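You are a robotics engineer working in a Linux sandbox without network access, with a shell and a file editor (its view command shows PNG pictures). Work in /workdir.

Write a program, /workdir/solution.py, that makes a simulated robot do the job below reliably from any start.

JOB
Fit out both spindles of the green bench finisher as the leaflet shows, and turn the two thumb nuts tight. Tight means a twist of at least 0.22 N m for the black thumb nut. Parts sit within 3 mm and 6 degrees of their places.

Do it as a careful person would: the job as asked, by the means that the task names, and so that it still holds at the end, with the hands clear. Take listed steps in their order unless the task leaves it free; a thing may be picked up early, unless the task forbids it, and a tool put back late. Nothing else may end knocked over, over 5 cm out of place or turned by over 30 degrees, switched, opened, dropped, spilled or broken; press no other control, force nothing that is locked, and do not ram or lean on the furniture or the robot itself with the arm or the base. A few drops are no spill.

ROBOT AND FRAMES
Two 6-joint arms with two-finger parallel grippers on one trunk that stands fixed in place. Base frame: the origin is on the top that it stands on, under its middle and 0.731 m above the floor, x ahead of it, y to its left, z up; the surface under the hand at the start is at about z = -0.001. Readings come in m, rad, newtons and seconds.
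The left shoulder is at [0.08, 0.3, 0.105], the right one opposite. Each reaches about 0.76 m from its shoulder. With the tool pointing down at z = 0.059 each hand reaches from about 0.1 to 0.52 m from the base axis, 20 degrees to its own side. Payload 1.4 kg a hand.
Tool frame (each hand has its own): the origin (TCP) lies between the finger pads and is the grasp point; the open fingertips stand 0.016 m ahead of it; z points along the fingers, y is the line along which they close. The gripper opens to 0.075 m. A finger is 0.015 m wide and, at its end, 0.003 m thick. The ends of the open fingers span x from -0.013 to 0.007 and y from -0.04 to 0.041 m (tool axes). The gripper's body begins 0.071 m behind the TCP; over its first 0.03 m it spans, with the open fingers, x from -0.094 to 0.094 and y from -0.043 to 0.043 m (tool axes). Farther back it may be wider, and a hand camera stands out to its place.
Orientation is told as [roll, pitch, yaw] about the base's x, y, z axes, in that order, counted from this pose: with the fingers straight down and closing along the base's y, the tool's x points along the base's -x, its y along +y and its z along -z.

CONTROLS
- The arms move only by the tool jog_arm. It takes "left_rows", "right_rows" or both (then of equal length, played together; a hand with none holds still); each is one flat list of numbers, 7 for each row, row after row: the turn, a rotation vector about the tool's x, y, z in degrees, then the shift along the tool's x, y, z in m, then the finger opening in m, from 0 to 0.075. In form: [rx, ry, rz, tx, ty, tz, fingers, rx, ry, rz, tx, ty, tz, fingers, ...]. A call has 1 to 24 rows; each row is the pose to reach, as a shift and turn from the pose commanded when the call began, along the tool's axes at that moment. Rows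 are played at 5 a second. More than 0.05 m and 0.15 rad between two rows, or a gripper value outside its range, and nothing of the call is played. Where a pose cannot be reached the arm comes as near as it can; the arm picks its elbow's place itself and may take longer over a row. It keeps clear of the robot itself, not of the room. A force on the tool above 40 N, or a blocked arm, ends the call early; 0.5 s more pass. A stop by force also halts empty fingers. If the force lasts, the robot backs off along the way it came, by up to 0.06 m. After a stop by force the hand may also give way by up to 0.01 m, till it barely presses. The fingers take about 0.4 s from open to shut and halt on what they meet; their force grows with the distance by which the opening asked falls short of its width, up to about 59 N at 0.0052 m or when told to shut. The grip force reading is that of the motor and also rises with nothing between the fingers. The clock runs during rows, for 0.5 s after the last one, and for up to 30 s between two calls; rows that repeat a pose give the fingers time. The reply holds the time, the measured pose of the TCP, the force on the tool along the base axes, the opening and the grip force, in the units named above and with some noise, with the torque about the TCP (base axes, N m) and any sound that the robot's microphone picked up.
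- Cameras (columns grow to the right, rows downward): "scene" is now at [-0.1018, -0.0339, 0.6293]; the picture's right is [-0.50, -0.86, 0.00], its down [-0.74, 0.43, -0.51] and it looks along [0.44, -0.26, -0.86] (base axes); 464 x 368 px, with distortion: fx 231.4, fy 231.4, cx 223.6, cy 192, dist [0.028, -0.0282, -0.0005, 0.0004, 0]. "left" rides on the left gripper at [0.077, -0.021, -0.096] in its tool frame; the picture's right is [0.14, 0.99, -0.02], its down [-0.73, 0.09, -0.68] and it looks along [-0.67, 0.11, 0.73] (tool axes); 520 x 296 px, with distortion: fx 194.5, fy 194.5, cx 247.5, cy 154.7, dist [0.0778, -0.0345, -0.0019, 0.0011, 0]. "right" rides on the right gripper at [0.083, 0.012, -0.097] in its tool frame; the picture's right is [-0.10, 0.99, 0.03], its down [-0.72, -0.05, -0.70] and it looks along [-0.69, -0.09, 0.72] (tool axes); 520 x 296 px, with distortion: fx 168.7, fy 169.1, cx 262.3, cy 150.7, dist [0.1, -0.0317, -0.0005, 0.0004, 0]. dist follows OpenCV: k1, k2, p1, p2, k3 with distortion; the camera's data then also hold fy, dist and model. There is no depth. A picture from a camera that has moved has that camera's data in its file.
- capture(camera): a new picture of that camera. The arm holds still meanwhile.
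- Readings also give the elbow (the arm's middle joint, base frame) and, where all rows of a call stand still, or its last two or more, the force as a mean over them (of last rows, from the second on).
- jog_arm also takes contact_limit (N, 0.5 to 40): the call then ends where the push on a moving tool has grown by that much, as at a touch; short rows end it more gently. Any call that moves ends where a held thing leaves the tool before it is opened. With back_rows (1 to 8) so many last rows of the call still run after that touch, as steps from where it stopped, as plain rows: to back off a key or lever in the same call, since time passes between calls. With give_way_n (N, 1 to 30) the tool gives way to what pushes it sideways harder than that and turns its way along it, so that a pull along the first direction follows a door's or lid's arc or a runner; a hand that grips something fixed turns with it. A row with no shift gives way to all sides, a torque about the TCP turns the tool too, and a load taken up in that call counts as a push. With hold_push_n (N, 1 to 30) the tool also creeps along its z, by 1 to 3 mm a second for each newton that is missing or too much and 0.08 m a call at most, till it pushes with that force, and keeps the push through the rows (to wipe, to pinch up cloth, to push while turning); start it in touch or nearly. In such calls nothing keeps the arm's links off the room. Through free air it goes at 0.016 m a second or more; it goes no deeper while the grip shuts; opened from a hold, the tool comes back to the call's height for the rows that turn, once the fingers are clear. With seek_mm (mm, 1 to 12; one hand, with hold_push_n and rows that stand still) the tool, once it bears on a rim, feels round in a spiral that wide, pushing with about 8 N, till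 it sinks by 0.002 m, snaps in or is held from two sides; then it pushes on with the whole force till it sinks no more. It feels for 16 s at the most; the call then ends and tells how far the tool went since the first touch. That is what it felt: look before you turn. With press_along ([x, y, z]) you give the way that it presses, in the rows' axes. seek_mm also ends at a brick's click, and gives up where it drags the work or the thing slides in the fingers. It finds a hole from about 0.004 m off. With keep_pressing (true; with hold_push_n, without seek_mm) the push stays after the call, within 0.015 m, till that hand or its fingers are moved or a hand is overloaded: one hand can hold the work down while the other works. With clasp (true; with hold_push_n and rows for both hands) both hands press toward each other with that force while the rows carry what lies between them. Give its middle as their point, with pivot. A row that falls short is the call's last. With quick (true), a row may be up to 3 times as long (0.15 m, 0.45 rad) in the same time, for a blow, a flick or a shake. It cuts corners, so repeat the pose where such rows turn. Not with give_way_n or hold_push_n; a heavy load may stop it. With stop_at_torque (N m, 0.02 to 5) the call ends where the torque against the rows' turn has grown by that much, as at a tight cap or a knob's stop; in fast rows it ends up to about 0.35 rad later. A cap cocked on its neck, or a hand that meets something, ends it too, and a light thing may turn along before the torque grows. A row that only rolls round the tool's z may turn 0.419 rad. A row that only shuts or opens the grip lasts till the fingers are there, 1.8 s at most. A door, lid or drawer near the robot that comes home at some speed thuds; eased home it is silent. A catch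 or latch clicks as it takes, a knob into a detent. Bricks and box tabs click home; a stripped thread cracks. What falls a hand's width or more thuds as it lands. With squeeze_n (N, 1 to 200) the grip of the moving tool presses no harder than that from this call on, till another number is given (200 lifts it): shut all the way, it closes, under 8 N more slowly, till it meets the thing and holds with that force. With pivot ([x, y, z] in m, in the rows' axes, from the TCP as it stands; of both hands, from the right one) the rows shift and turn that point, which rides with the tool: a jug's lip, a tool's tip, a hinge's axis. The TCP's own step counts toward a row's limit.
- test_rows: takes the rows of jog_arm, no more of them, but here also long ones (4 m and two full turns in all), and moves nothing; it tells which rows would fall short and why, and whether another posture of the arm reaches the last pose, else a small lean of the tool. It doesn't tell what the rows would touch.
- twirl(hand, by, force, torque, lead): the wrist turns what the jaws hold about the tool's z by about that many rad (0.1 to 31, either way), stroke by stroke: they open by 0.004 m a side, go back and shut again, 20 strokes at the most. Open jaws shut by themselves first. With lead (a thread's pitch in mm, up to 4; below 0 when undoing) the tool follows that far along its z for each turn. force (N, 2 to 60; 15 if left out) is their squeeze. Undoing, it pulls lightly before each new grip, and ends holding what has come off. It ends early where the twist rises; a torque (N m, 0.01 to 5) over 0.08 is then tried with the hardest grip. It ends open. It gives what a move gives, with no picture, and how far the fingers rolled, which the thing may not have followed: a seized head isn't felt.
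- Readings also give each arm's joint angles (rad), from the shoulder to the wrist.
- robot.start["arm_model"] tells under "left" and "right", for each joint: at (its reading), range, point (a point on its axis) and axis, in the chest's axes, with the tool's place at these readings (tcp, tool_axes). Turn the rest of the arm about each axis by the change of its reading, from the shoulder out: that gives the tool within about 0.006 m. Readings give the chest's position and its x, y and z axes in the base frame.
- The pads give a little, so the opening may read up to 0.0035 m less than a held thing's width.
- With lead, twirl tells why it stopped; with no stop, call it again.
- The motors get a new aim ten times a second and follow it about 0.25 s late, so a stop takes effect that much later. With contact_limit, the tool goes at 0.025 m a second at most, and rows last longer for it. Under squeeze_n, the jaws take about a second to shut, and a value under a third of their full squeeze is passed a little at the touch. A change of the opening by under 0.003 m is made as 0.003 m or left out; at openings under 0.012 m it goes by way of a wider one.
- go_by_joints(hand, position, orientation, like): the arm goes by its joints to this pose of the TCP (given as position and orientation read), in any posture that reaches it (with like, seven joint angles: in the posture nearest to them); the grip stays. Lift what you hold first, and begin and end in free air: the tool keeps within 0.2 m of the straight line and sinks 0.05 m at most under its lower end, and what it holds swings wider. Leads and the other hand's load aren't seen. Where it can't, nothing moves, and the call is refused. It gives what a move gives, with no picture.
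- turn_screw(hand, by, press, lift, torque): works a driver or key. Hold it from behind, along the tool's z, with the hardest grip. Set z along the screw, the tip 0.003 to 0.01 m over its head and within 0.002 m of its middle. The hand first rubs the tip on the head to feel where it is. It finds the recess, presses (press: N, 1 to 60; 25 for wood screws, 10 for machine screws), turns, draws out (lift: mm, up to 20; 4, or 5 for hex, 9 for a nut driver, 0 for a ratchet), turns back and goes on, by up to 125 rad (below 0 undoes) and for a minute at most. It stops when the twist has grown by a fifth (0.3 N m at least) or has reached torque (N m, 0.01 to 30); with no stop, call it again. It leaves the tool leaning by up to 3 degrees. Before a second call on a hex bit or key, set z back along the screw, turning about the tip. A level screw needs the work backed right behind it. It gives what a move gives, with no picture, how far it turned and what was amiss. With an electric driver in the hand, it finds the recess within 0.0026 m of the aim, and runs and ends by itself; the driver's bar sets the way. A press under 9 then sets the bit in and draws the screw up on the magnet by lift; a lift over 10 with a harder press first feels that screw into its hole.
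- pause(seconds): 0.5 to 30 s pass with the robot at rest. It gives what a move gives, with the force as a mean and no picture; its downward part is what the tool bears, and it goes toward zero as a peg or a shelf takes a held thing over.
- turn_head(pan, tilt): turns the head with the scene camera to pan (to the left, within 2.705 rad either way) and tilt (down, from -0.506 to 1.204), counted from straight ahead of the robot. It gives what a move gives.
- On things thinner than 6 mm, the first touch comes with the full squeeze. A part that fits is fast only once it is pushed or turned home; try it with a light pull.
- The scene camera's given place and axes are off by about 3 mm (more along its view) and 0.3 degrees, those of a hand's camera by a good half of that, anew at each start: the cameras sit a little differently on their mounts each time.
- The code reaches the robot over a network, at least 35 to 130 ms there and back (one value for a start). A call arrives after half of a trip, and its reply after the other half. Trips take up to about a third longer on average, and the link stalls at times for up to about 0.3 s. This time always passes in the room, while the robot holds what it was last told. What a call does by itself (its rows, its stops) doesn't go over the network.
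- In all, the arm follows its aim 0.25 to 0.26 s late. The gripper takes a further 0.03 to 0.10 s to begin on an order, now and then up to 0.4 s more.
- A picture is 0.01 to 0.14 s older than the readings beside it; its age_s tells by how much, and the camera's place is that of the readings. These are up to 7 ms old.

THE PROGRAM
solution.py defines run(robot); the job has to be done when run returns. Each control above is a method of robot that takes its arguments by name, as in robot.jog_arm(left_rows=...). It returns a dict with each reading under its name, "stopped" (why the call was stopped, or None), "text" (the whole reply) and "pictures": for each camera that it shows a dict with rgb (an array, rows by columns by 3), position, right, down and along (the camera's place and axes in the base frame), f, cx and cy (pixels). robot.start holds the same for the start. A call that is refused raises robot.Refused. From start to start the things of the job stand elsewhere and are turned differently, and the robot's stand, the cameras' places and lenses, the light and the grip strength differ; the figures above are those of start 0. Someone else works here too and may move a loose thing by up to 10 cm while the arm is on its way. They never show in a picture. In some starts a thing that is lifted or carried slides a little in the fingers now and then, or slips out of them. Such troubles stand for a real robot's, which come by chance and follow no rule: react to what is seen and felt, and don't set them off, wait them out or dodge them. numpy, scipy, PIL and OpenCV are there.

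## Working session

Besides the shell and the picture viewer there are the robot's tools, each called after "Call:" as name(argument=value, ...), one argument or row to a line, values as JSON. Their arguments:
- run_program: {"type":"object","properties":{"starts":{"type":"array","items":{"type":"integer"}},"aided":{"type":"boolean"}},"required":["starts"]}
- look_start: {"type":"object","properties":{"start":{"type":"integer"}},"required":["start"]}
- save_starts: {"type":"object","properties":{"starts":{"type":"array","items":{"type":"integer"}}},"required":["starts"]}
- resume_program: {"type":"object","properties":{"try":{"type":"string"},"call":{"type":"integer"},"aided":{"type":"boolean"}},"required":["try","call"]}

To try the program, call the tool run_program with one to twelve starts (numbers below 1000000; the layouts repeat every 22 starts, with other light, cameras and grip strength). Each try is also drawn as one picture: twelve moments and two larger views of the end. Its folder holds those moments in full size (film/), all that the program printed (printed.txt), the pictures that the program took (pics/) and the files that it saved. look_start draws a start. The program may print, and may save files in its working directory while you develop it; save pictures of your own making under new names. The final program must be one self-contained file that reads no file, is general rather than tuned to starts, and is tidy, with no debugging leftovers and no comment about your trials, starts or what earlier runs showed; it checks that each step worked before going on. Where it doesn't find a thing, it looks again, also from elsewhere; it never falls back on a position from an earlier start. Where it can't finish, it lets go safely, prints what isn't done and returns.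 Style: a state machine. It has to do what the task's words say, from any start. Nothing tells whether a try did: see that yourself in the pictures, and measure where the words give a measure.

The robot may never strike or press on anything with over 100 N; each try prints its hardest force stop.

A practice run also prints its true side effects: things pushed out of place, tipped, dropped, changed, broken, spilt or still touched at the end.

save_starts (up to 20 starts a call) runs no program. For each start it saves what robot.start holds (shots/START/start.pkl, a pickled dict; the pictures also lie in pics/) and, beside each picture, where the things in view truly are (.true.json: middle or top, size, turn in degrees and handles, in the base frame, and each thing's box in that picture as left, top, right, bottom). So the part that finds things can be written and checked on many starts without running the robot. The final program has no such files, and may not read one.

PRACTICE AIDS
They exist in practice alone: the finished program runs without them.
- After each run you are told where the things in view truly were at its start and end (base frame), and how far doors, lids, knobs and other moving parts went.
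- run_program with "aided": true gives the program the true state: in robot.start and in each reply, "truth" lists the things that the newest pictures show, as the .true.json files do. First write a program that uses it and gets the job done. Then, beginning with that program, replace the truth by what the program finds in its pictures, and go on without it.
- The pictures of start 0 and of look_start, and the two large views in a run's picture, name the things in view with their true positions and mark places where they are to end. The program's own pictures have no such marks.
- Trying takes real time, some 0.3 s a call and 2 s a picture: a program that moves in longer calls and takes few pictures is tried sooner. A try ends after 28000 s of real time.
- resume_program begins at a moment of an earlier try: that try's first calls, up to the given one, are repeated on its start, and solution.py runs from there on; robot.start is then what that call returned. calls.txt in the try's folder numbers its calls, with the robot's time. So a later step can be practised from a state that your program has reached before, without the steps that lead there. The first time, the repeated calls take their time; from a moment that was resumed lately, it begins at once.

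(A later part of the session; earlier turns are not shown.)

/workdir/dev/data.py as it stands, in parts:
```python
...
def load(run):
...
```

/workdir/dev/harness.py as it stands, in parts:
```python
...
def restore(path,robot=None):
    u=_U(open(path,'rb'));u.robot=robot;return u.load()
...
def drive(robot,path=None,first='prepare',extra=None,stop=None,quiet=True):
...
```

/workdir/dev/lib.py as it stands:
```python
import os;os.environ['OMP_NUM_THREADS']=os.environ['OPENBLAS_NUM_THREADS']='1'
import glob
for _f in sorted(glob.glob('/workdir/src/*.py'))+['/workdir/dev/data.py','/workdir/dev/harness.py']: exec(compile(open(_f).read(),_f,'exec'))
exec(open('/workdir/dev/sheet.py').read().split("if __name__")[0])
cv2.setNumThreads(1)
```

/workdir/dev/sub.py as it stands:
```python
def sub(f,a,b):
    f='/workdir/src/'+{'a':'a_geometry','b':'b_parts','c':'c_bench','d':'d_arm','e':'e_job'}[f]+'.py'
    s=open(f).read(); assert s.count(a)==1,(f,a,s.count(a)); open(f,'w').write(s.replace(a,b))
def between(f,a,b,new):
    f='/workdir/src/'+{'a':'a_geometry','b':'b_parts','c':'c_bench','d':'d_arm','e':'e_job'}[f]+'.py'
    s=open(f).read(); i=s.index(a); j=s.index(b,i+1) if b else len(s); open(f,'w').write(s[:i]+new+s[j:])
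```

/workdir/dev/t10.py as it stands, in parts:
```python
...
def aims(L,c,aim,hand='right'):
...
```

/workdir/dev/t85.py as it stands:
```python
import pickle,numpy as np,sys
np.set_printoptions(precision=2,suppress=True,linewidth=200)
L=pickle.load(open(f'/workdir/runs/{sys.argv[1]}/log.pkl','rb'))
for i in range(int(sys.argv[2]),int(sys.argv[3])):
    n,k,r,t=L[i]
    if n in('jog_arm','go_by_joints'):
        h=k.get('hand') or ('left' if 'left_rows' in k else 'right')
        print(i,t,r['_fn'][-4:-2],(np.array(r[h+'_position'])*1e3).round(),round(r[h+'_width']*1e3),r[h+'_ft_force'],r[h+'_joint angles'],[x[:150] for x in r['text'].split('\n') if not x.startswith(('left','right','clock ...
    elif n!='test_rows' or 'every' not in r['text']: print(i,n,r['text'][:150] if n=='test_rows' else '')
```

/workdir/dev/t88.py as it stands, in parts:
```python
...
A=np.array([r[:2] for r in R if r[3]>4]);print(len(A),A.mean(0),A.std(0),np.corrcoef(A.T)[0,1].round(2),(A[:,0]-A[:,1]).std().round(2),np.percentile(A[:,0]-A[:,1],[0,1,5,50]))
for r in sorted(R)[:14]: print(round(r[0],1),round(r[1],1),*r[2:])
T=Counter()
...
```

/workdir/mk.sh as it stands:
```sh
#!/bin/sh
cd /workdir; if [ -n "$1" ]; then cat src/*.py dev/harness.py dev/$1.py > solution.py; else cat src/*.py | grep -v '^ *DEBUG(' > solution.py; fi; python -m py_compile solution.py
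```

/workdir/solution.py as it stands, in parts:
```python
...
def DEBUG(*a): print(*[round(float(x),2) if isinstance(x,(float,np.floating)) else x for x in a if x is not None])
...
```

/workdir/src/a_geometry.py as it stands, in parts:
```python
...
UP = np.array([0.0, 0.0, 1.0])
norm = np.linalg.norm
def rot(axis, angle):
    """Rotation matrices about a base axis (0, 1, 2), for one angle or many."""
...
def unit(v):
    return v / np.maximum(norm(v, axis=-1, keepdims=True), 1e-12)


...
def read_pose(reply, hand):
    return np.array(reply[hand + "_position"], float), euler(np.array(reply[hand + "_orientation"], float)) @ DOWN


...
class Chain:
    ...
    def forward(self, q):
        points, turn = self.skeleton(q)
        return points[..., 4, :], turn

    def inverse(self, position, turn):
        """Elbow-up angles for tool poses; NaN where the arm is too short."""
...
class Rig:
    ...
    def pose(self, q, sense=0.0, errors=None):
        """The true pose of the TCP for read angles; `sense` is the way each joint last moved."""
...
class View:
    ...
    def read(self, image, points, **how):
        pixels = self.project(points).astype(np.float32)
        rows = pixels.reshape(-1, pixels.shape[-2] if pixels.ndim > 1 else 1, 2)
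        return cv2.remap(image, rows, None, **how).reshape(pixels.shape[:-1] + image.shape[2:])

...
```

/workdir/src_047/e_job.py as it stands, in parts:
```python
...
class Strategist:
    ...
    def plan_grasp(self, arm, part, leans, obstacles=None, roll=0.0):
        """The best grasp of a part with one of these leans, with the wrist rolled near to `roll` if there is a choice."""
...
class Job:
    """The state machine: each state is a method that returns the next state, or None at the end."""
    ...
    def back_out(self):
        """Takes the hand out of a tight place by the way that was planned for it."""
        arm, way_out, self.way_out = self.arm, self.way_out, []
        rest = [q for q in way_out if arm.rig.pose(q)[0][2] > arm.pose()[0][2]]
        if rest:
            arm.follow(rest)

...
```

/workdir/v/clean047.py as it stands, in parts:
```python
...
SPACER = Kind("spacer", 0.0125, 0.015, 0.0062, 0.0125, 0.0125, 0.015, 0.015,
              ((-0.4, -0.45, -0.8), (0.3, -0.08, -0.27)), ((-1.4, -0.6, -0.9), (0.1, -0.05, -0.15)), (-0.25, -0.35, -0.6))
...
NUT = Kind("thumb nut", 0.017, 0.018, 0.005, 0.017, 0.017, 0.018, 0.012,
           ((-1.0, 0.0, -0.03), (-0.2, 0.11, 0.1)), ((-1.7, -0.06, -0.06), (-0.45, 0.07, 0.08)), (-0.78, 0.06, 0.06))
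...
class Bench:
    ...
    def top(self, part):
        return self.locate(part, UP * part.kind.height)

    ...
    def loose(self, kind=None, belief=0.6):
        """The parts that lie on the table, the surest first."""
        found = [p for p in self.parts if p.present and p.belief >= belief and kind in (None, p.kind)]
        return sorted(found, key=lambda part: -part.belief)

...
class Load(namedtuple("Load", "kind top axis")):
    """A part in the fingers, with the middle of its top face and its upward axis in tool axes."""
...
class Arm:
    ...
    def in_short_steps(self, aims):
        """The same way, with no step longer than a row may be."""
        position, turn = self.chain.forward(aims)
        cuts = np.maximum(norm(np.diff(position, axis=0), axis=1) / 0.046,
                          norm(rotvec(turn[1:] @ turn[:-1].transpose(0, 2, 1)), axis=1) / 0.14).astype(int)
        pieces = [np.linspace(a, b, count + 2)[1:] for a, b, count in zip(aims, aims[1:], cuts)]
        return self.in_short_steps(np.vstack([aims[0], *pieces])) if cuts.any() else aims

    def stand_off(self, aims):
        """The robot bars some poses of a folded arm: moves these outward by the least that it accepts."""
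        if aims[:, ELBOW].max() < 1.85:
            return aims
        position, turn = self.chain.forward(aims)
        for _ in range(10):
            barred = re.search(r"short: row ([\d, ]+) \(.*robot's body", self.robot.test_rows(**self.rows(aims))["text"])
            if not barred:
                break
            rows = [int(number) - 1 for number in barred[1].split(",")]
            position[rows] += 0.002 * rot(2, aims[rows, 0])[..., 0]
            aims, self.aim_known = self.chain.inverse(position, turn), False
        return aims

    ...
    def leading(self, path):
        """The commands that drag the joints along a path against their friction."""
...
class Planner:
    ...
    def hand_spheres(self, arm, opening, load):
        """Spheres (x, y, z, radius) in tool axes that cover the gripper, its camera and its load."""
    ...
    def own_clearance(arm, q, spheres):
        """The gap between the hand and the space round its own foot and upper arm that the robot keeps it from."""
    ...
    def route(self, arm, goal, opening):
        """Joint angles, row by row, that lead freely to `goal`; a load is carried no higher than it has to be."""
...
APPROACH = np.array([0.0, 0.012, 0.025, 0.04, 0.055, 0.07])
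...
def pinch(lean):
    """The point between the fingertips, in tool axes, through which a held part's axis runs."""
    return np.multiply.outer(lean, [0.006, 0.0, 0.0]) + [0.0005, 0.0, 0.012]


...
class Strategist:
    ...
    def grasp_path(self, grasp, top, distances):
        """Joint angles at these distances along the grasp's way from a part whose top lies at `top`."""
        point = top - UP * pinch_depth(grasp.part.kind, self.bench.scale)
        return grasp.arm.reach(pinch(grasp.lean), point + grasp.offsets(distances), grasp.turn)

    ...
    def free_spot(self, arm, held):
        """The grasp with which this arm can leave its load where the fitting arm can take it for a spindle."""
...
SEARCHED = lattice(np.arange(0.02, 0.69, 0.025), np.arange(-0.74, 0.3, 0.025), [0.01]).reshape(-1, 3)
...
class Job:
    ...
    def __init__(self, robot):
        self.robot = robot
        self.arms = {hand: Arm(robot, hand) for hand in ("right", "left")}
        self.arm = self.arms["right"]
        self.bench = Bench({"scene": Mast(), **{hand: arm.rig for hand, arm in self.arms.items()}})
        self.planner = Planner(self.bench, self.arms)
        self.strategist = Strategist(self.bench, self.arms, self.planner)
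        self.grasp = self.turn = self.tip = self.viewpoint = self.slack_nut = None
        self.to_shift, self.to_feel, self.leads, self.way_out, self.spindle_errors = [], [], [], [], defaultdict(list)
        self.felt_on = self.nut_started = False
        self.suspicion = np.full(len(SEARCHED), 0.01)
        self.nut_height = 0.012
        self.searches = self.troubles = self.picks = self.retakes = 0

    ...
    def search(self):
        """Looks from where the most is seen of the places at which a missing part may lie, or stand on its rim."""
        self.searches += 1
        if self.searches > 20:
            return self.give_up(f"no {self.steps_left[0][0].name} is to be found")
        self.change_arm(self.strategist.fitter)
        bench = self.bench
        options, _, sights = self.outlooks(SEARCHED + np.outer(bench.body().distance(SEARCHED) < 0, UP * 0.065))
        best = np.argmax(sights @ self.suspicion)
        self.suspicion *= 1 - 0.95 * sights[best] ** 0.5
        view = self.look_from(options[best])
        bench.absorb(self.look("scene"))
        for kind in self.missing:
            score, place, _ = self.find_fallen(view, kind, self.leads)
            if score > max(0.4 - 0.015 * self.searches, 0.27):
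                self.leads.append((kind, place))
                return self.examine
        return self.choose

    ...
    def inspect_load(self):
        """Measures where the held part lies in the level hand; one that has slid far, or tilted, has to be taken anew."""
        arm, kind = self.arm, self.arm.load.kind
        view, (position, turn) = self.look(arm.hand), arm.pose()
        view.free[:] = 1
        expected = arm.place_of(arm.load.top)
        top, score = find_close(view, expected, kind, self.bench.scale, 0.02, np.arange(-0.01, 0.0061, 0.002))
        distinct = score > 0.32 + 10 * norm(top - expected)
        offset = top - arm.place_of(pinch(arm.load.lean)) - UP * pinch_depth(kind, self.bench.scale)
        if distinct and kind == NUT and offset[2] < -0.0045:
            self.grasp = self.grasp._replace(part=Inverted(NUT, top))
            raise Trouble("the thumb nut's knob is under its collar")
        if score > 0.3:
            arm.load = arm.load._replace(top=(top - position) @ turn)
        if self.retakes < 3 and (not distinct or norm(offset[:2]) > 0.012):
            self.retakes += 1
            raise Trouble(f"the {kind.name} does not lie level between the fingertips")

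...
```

```bash
cd /workdir; ./mk.sh; md5sum solution.py; sed -i 's/for r in sorted(R)\[:14\]: print(round(r\[0\],1),round(r\[1\],1),\*r\[2:\])/print(*[f"{r[0]:.1f}:{r[2][:3]}_{r[2][9:]}" for r in sorted(R)[:48]]);print([round(r[0],1) for r in R if "6014" in r[2]])/' dev/t88.py; python3 dev/t88.py | sed -n 2,3p; grep -A4 "plan thumb" runs/048_start6014/out.txt | grep -v try | cut -c1-100; grep -B3 -A8 "TROUBLE 403" runs/048_start6022/out.txt | cut -c1-110; awk '{print $4}' runs/047_start6022/calls.txt | cat -n | grep go_by | awk '{printf "%s ",$1}'
```

```text
b1956190b937663efe56ee7b307d9219  solution.py
-10.2:039_3005 -10.1:039_3005 -9.4:040_3021 -8.9:040_3022 -8.6:039_3004 -8.5:039_3004 -8.4:039_3004 -8.4:039_3004 -8.2:043_5005 -8.2:039_3005 -8.1:039_3005 -8.1:039_3005 -8.0:040_3022 -8.0:040_3021 -7.8:039_3004 -7.4:030_2209 -6.8:040_3022 -6.8:040_3020 -6.7:040_3023 -6.7:040_3023 -6.5:039_3005 -6.3:039_3004 -5.9:040_3019 -4.4:048_6014 -3.8:023_0 -3.8:043_5008 -3.7:040_3020 -3.5:044_5015 -3.4:043_5006 -3.2:026_1022 -3.1:046_6004 -3.1:046_6004 -3.1:048_6022 -3.1:048_6022 -3.0:039_3005 -3.0:040_3024 -3.0:048_6022 -2.7:030_2206 -2.6:042_4019 -2.5:045_5013 -2.4:044_5013 -2.2:042_4008 -2.2:025_28 -2.1:025_28 -2.1:025_28 -2.1:042_4012 -2.1:042_4012 -2.0:042_4012
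[np.float64(-4.4), np.float64(-1.7)]
@ 525 plan thumb nut [ 471.2 -437. ] right -0.38 9.51
  spot 0.75 [ 0.  -0.6  0. ]
  grip 30.7 31.97 [-0.5  0.9 -1.6]
  load 0.68 [ 2.9 -0.   3. ] [ 0.3 -1.3  8.5]
--
@ 679 plan thumb nut [451.  -71.3] right 0.15 -2.29
  spot 0.27 [ 1.2  1.1 -0. ]
  grip 30.7 31.98 [ 0.9  1.4 -1.9]
@ 697 plan thumb nut [255. -65.] right -0.38 24.49
  spot 0.72 [-0.6  0.  -0. ]
  grip 30.4 31.96 [ 0.8  1.6 -0.3]
  load 0.7 [0.6 0.  3.5] [ 0.  -1.5  5.4]
   on 0.78 0.02 [1.5 0.9 0. ]
@ 387 plan spacer [ 41.3 -72.8] right -0.5 8.79
  spot 0.89 [ 0.5 -0.1  0. ]
TROUBLE 403 Trouble in pick: the right arm was short of its aim
@ 406 plan spacer [ 41.6 -72.9] left -0.25 6.49
@ 418 plan spacer [ 40.6 -72.8] right 0.9 7.65
  spot 0.68 [ 4.1 -6.1  0. ]
  grip 21.5 23.76 [1.  1.6 0.9]
@ 447 plan spacer [120. -95.] right -0.38 23.15
  spot 0.88 [-0.1 -0.1 -0. ]
  grip 21.5 23.78 [ 0.3 -0.6 -2.3]
  load 0.68 [1.2 0.  3.1] [-0.2 -2.   4.7]
7 440 471 485 576 833 1001 
```

```bash
cd /workdir; cat > dev/e1.py <<'EOF'
exec(open('/workdir/dev/sub.py').read())
sub('e','offset[2] < -0.0045:','offset[2] < (-0.005 if NUT in self.sought else -0.0075):')
sub('e','''        self.searches += 1
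''','''        self.searches += 1
        self.sought.update(self.missing)
''')
sub('e','''        self.suspicion = np.full(len(SEARCHED), 0.01)
''','''        self.sought, self.suspicion = set(), np.full(len(SEARCHED), 0.01)
''')
sub('e','''has to be taken anew."""''','''has to be taken anew.

        A nut's knob lies deeper when it is upside down, which is likelier for a nut that had to be searched for.
        """''')
EOF
python3 dev/e1.py; awk 'NR>=430 && NR<=580{k=substr($4,1,1); if(k=="t"){t++}else{printf "%s%s%s@%d ", (t?t"t ":""),k,$1,$2;t=0}}' runs/047_start6022/calls.txt; echo; python3 dev/t85.py 048_start6022 428 447 | cut -c1-170
```

```text
9t j439@648 g440@649 1t j442@650 1t j444@659 1t j446@664 c447@665 1t j449@666 1t j451@667 1t j453@669 1t j455@670 1t j457@672 10t j468@674 1t j470@675 g471@676 10t j482@678 1t j484@679 g485@680 10t j496@683 1t j498@684 10t j509@686 1t j511@688 10t j522@690 1t j524@691 10t j535@693 1t j537@695 10t j548@697 1t j550@698 10t j561@701 1t j563@702 1t j565@706 1t j567@708 1t j569@709 1t j571@710 1t j573@711 1t j575@713 g576@714 1t j578@719 c579@719 j580@721 
429 pick ['settle', 'nudge'] [ 54. -79.  40.] 37 [5.3, 0.9, 1.2] [1.154, -0.581, 0.0, 2.747, 0.438, 0.766, -0.935] []
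431 pick ['pick', 'follow'] [ 39. -66.  24.] 37 [2.2, -1.0, 2.6] [1.271, -0.501, 0.0, 2.796, 0.225, 0.827, -0.796] []
433 pick ['settle', 'nudge'] [ 40. -63.  27.] 37 [3.6, 3.2, 0.5] [1.272, -0.513, 0.0, 2.8, 0.211, 0.831, -0.789] []
435 pick ['drive', 'pick'] [ 40. -62.  27.] 22 [4.6, 2.7, -0.4] [1.272, -0.513, 0.0, 2.8, 0.209, 0.829, -0.791] []
437 pick ['back_out', 'follow'] [  78. -109.   62.] 22 [-5.6, -0.5, -2.3] [0.918, -0.583, 0.0, 2.615, 0.85, 0.686, -1.271] []
439 set_down ['travel', 'follow'] [119. -90. 100.] 22 [1.4, 1.8, 2.8] [0.876, -0.766, 0.0, 2.594, 0.651, 0.833, -0.775] []
441 set_down ['set_down', 'follow'] [118. -90.  27.] 22 [-0.2, -0.7, 3.0] [0.885, -0.654, 0.0, 2.847, 0.305, 0.841, -0.759] []
443 set_down ['settle', 'nudge'] [120. -89.  29.] 22 [0.9, 2.3, 2.1] [0.881, -0.663, 0.0, 2.847, 0.302, 0.843, -0.759] []
445 set_down ['set_down', 'let_go'] [120. -89.  30.] 36 [2.7, 2.9, 2.3] [0.883, -0.667, 0.0, 2.847, 0.3, 0.843, -0.759] []
```

```bash
cd /workdir; ls runs/048_start6022/job*; cat > dev/x_res.py <<'EOF'
def run(robot):
    print([x[:200] for x in robot.start['text'].split('\n') if 'reach' in x or x.startswith(('right_joint','right_pos'))])
    job=restore('/workdir/runs/048_start6022/job406.pkl',robot);arm=job.arm=job.arms['right']
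    np.set_printoptions(precision=2)
    part=min(job.bench.loose(),key=lambda p:norm(p.pose[:2]-[.041,-.072]));part.present=False
    arm.q=arm.aim=arm.chain.inverse(*read_pose(robot.start,'right'));arm.width=robot.start['right_width'];arm.opening=0.
    ax=unit(UP@arm.pose()[1]*[1,0,1]);arm.load=Load(SPACER,pinch(.9)+ax*.007,ax)
    g=job.strategist.free_spot(arm,part);goal=job.strategist.grasp_path(g,job.bench.top(g.part),APPROACH[-1])
    print(arm.load.lean,arm.q,goal,g.part.pose)
    for n in range(5):
        rows=np.array(job.planner.route(arm,goal,None));aims=arm.in_short_steps(np.vstack([arm.aim,arm.leading(rows)]))[1:25]
        t=robot.test_rows(**arm.rows(aims))['text'];m=re.search(r'\(row (\d+)',t);print(len(aims),t[28:140])
        if m: q=aims[int(m[1])-1];print(q,arm.chain.forward(q)[0],job.planner.own_clearance(arm,q[None],job.planner.hand_spheres(arm,.022,None))*1e3)
EOF
./mk.sh x_res
```

```text
runs/048_start6022/job131.pkl
runs/048_start6022/job34.pkl
runs/048_start6022/job406.pkl
runs/048_start6022/job418.pkl
runs/048_start6022/job919.pkl
```

Call:
resume_program(
  try="047_start6022",
  call=457,
)

```text
start 6022: the program ran to its end; ended at 675 s after 5 calls; force stops 0; side effects: fn spacer13 is still touched; picture: runs/049_start6022/film.png
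truly, at the start (base frame, m): steel flange middle [0.369, -0.509, 0.004], turned 29.0 degrees; red sanding drum middle [0.219, -0.07, 0.014], turned -35.0 degrees; blue spacer middle [0.103, -0.014, 0.006], turned -36.0 degrees; yellow sanding drum middle [0.112, 0.089, 0.013], turned 89.0 degrees; blue spacer middle [0.205, -0.145, 0.006], turned 7.0 degrees; brass burnishing disc middle [0.166, -0.305, 0.007], turned 105.0 degrees; steel flange middle [0.402, 0.04, 0.004], turned -40.0 degrees; steel flange middle [0.096, -0.157, 0.004], turned -135.0 degrees; black round brush middle [0.157, -0.454, 0.016], turned 10.0 degrees; white felt mop middle [0.319, 0.028, 0.009], turned 32.0 degrees; blue spacer middle [0.041, -0.072, 0.006], turned -18.0 degrees; brown round brush middle [0.3, -0.397, 0.016], turned -97.0 degrees; steel flange middle [0.069, -0.454, 0.004], turned -118.0 degrees; black thumb nut middle [0.255, 0.015, 0.008], turned -40.0 degrees; black thumb nut middle [0.23, -0.316, 0.008], turned 90.0 degrees; pink buckle strap middle [0.405, 0.29, 0.03], turned 1.0 degrees
truly, at the end (base frame, m): steel flange middle [0.369, -0.509, 0.004], turned 29.0 degrees; red sanding drum middle [0.331, -0.153, 0.079], turned -66.0 degrees; yellow sanding drum middle [0.332, -0.153, 0.121], turned -74.0 degrees; steel flange middle [0.334, -0.288, 0.059], turned 139.0 degrees; black round brush middle [0.334, -0.288, 0.081], turned 84.0 degrees; white felt mop middle [0.334, -0.288, 0.107], turned -170.0 degrees; blue spacer middle [0.042, -0.071, 0.006], turned -20.0 degrees; brown round brush middle [0.333, -0.289, 0.148], turned -173.0 degrees; black thumb nut middle [0.255, 0.015, 0.008], turned -40.0 degrees; right black outsole middle [0.267,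 0.392, 0.016], turned 24.0 degrees; right cork midsole middle [0.222, 0.278, 0.006], turned -4.0 degrees; pink heel cup middle [0.398, 0.373, 0.025], turned 1.0 degrees; pink buckle strap middle [0.405, 0.29, 0.03], turned 1.0 degrees; right cream footbed middle [0.233, 0.159, 0.004], turned -5.0 degrees; pink flower strap middle [0.406, 0.2, 0.024], turned 1.0 degrees; sandal leaflet middle [0.549, 0.568, 0.134], turned -89.0 degrees
['right_position: [0.0389, -0.0647, 0.0259]', 'right_joint angles: [1.274, -0.515, 0.0, 2.8, 0.222, 0.831, -0.791]']
0.8963685924964004 [ 1.27 -0.51  2.56  0.46 -0.74 -0.79] [ 0.94 -0.7   2.34  0.81 -0.69 -0.7 ] [ 0.12 -0.08  0.  ]
12  row 1, 2, 3, 4, 5, 6 (row 1: the arm would meet the robot's body; short by 0.011 m and 0.035 rad; another postu
[ 1.25 -0.55  2.52  0.43 -0.72 -0.77] [ 0.05 -0.05  0.05] [32.68]
13  row 1, 2, 3, 4, 5 (row 1: the arm would meet the robot's body; short by 0.014 m and 0.035 rad; another posture 
[ 1.26 -0.55  2.52  0.43 -0.72 -0.77] [ 0.05 -0.05  0.05] [33.57]
12  row 1, 2 (row 1: the arm would meet the robot's body; short by 0.013 m and 0.035 rad; another posture of the ar
[ 1.26 -0.55  2.52  0.46 -0.76 -0.79] [ 0.04 -0.05  0.05] [28.86]
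13  row 1, 2, 3, 4, 5, 6 (row 1: the arm would meet the robot's body; short by 0.018 m and 0.07 rad; another postur
[ 1.26 -0.56  2.54  0.43 -0.77 -0.83] [ 0.04 -0.05  0.05] [34.73]
13  row 1, 2, 3, 4, 5, 6 (row 1: the arm would meet the robot's body; short by 0.017 m and 0.052 rad; another postu
[ 1.26 -0.55  2.52  0.43 -0.74 -0.77] [ 0.05 -0.05  0.05] [30.95]
```

```bash
cd /workdir; grep -c "sought" src/e_job.py; cat > dev/e1.py <<'EOF'
exec(open('/workdir/dev/sub.py').read())
sub('d','''moves these outward by the least that it accepts."""''','''moves these outward, or off the mast, by the least that it accepts."""''')
sub('d','''        position, turn = self.chain.forward(aims)
        for _ in range(10):
''','''        position, turn = self.chain.forward(aims)
        from_mast = position * [1, 1, 0]
        away = np.where(norm(from_mast, axis=1, keepdims=True) < 0.11, unit(from_mast), rot(2, aims[:, 0])[..., 0])
        for _ in range(10):
''')
sub('d','0.002 * rot(2, aims[rows, 0])[..., 0]','0.002 * away[rows]')
EOF
python3 dev/e1.py; cat > dev/x_res.py <<'EOF'
def go(self):
    arm=self.arm=self.arms['right'];s=self.robot.start
    part=min(self.bench.loose(),key=lambda p:norm(p.pose[:2]-[.041,-.072]))
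    self.grasp=self.strategist.plan_grasp(arm,part,[.9]);part.present=False
    self.way_out=self.strategist.grasp_path(self.grasp,self.bench.top(part),APPROACH)
    arm.q=arm.aim=arm.chain.inverse(*read_pose(s,'right'));arm.width=s['right_width'];arm.opening=0.;arm.aim_known=False
    ax=unit(UP@arm.pose()[1]*[1,0,1]);arm.load=Load(SPACER,pinch(.9)+ax*.007,ax)
    self.back_out()
    return self.set_down
Job.go=go
def run(robot): drive(robot,path=('048_start6022',406),first='go',stop=lambda j: len(j.steps_left)<6)
EOF
./mk.sh x_res
```

```text
3
```

Call:
resume_program(
  try="047_start6022",
  call=457,
)

```text
start 6022: the program ran to its end; ended at 742 s after 51 calls; force stops 0; side effects: none; picture: runs/050_start6022/film.png
truly, at the start (base frame, m): steel flange middle [0.369, -0.509, 0.004], turned 29.0 degrees; red sanding drum middle [0.219, -0.07, 0.014], turned -35.0 degrees; blue spacer middle [0.103, -0.014, 0.006], turned -36.0 degrees; yellow sanding drum middle [0.112, 0.089, 0.013], turned 89.0 degrees; blue spacer middle [0.205, -0.145, 0.006], turned 7.0 degrees; brass burnishing disc middle [0.166, -0.305, 0.007], turned 105.0 degrees; steel flange middle [0.402, 0.04, 0.004], turned -40.0 degrees; steel flange middle [0.096, -0.157, 0.004], turned -135.0 degrees; black round brush middle [0.157, -0.454, 0.016], turned 10.0 degrees; white felt mop middle [0.319, 0.028, 0.009], turned 32.0 degrees; blue spacer middle [0.041, -0.072, 0.006], turned -18.0 degrees; brown round brush middle [0.3, -0.397, 0.016], turned -97.0 degrees; steel flange middle [0.069, -0.454, 0.004], turned -118.0 degrees; black thumb nut middle [0.255, 0.015, 0.008], turned -40.0 degrees; black thumb nut middle [0.23, -0.316, 0.008], turned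 90.0 degrees; pink buckle strap middle [0.405, 0.29, 0.03], turned 1.0 degrees
truly, at the end (base frame, m): steel flange middle [0.369, -0.509, 0.004], turned 29.0 degrees; red sanding drum middle [0.331, -0.153, 0.079], turned -65.0 degrees; yellow sanding drum middle [0.332, -0.153, 0.121], turned -74.0 degrees; brass burnishing disc middle [0.166, -0.305, 0.007], turned 105.0 degrees; steel flange middle [0.165, -0.162, 0.004], turned -134.0 degrees; black round brush middle [0.334, -0.288, 0.081], turned 84.0 degrees; white felt mop middle [0.334, -0.288, 0.107], turned -170.0 degrees; blue spacer middle [0.331, -0.152, 0.141], turned 46.0 degrees; brown round brush middle [0.333, -0.289, 0.148], turned -173.0 degrees; black thumb nut middle [0.255, 0.015, 0.008], turned -40.0 degrees; black thumb nut middle [0.23, -0.316, 0.008], turned 90.0 degrees; finisher leaflet middle [0.523, -0.237, 0.134], turned -91.0 degrees; right black outsole middle [0.267, 0.392, 0.016], turned 24.0 degrees; right cork midsole middle [0.222, 0.278, 0.006], turned -4.0 degrees; pink heel cup middle [0.398, 0.373, 0.025], turned 1.0 degrees; pink buckle strap middle [0.405, 0.29, 0.03], turned 1.0 degrees
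left; 5; None
```

```bash
cd /workdir; ./mk.sh; cp solution.py v/clean051.py; rm -rf src_051; cp -r src src_051; awk 'length>130' solution.py | wc -l; grep -c "DEBUG\|pickle\|truth" solution.py; md5sum solution.py
```

```text
0
0
00c065a9e42068868a708dfefdab803b  solution.py
```

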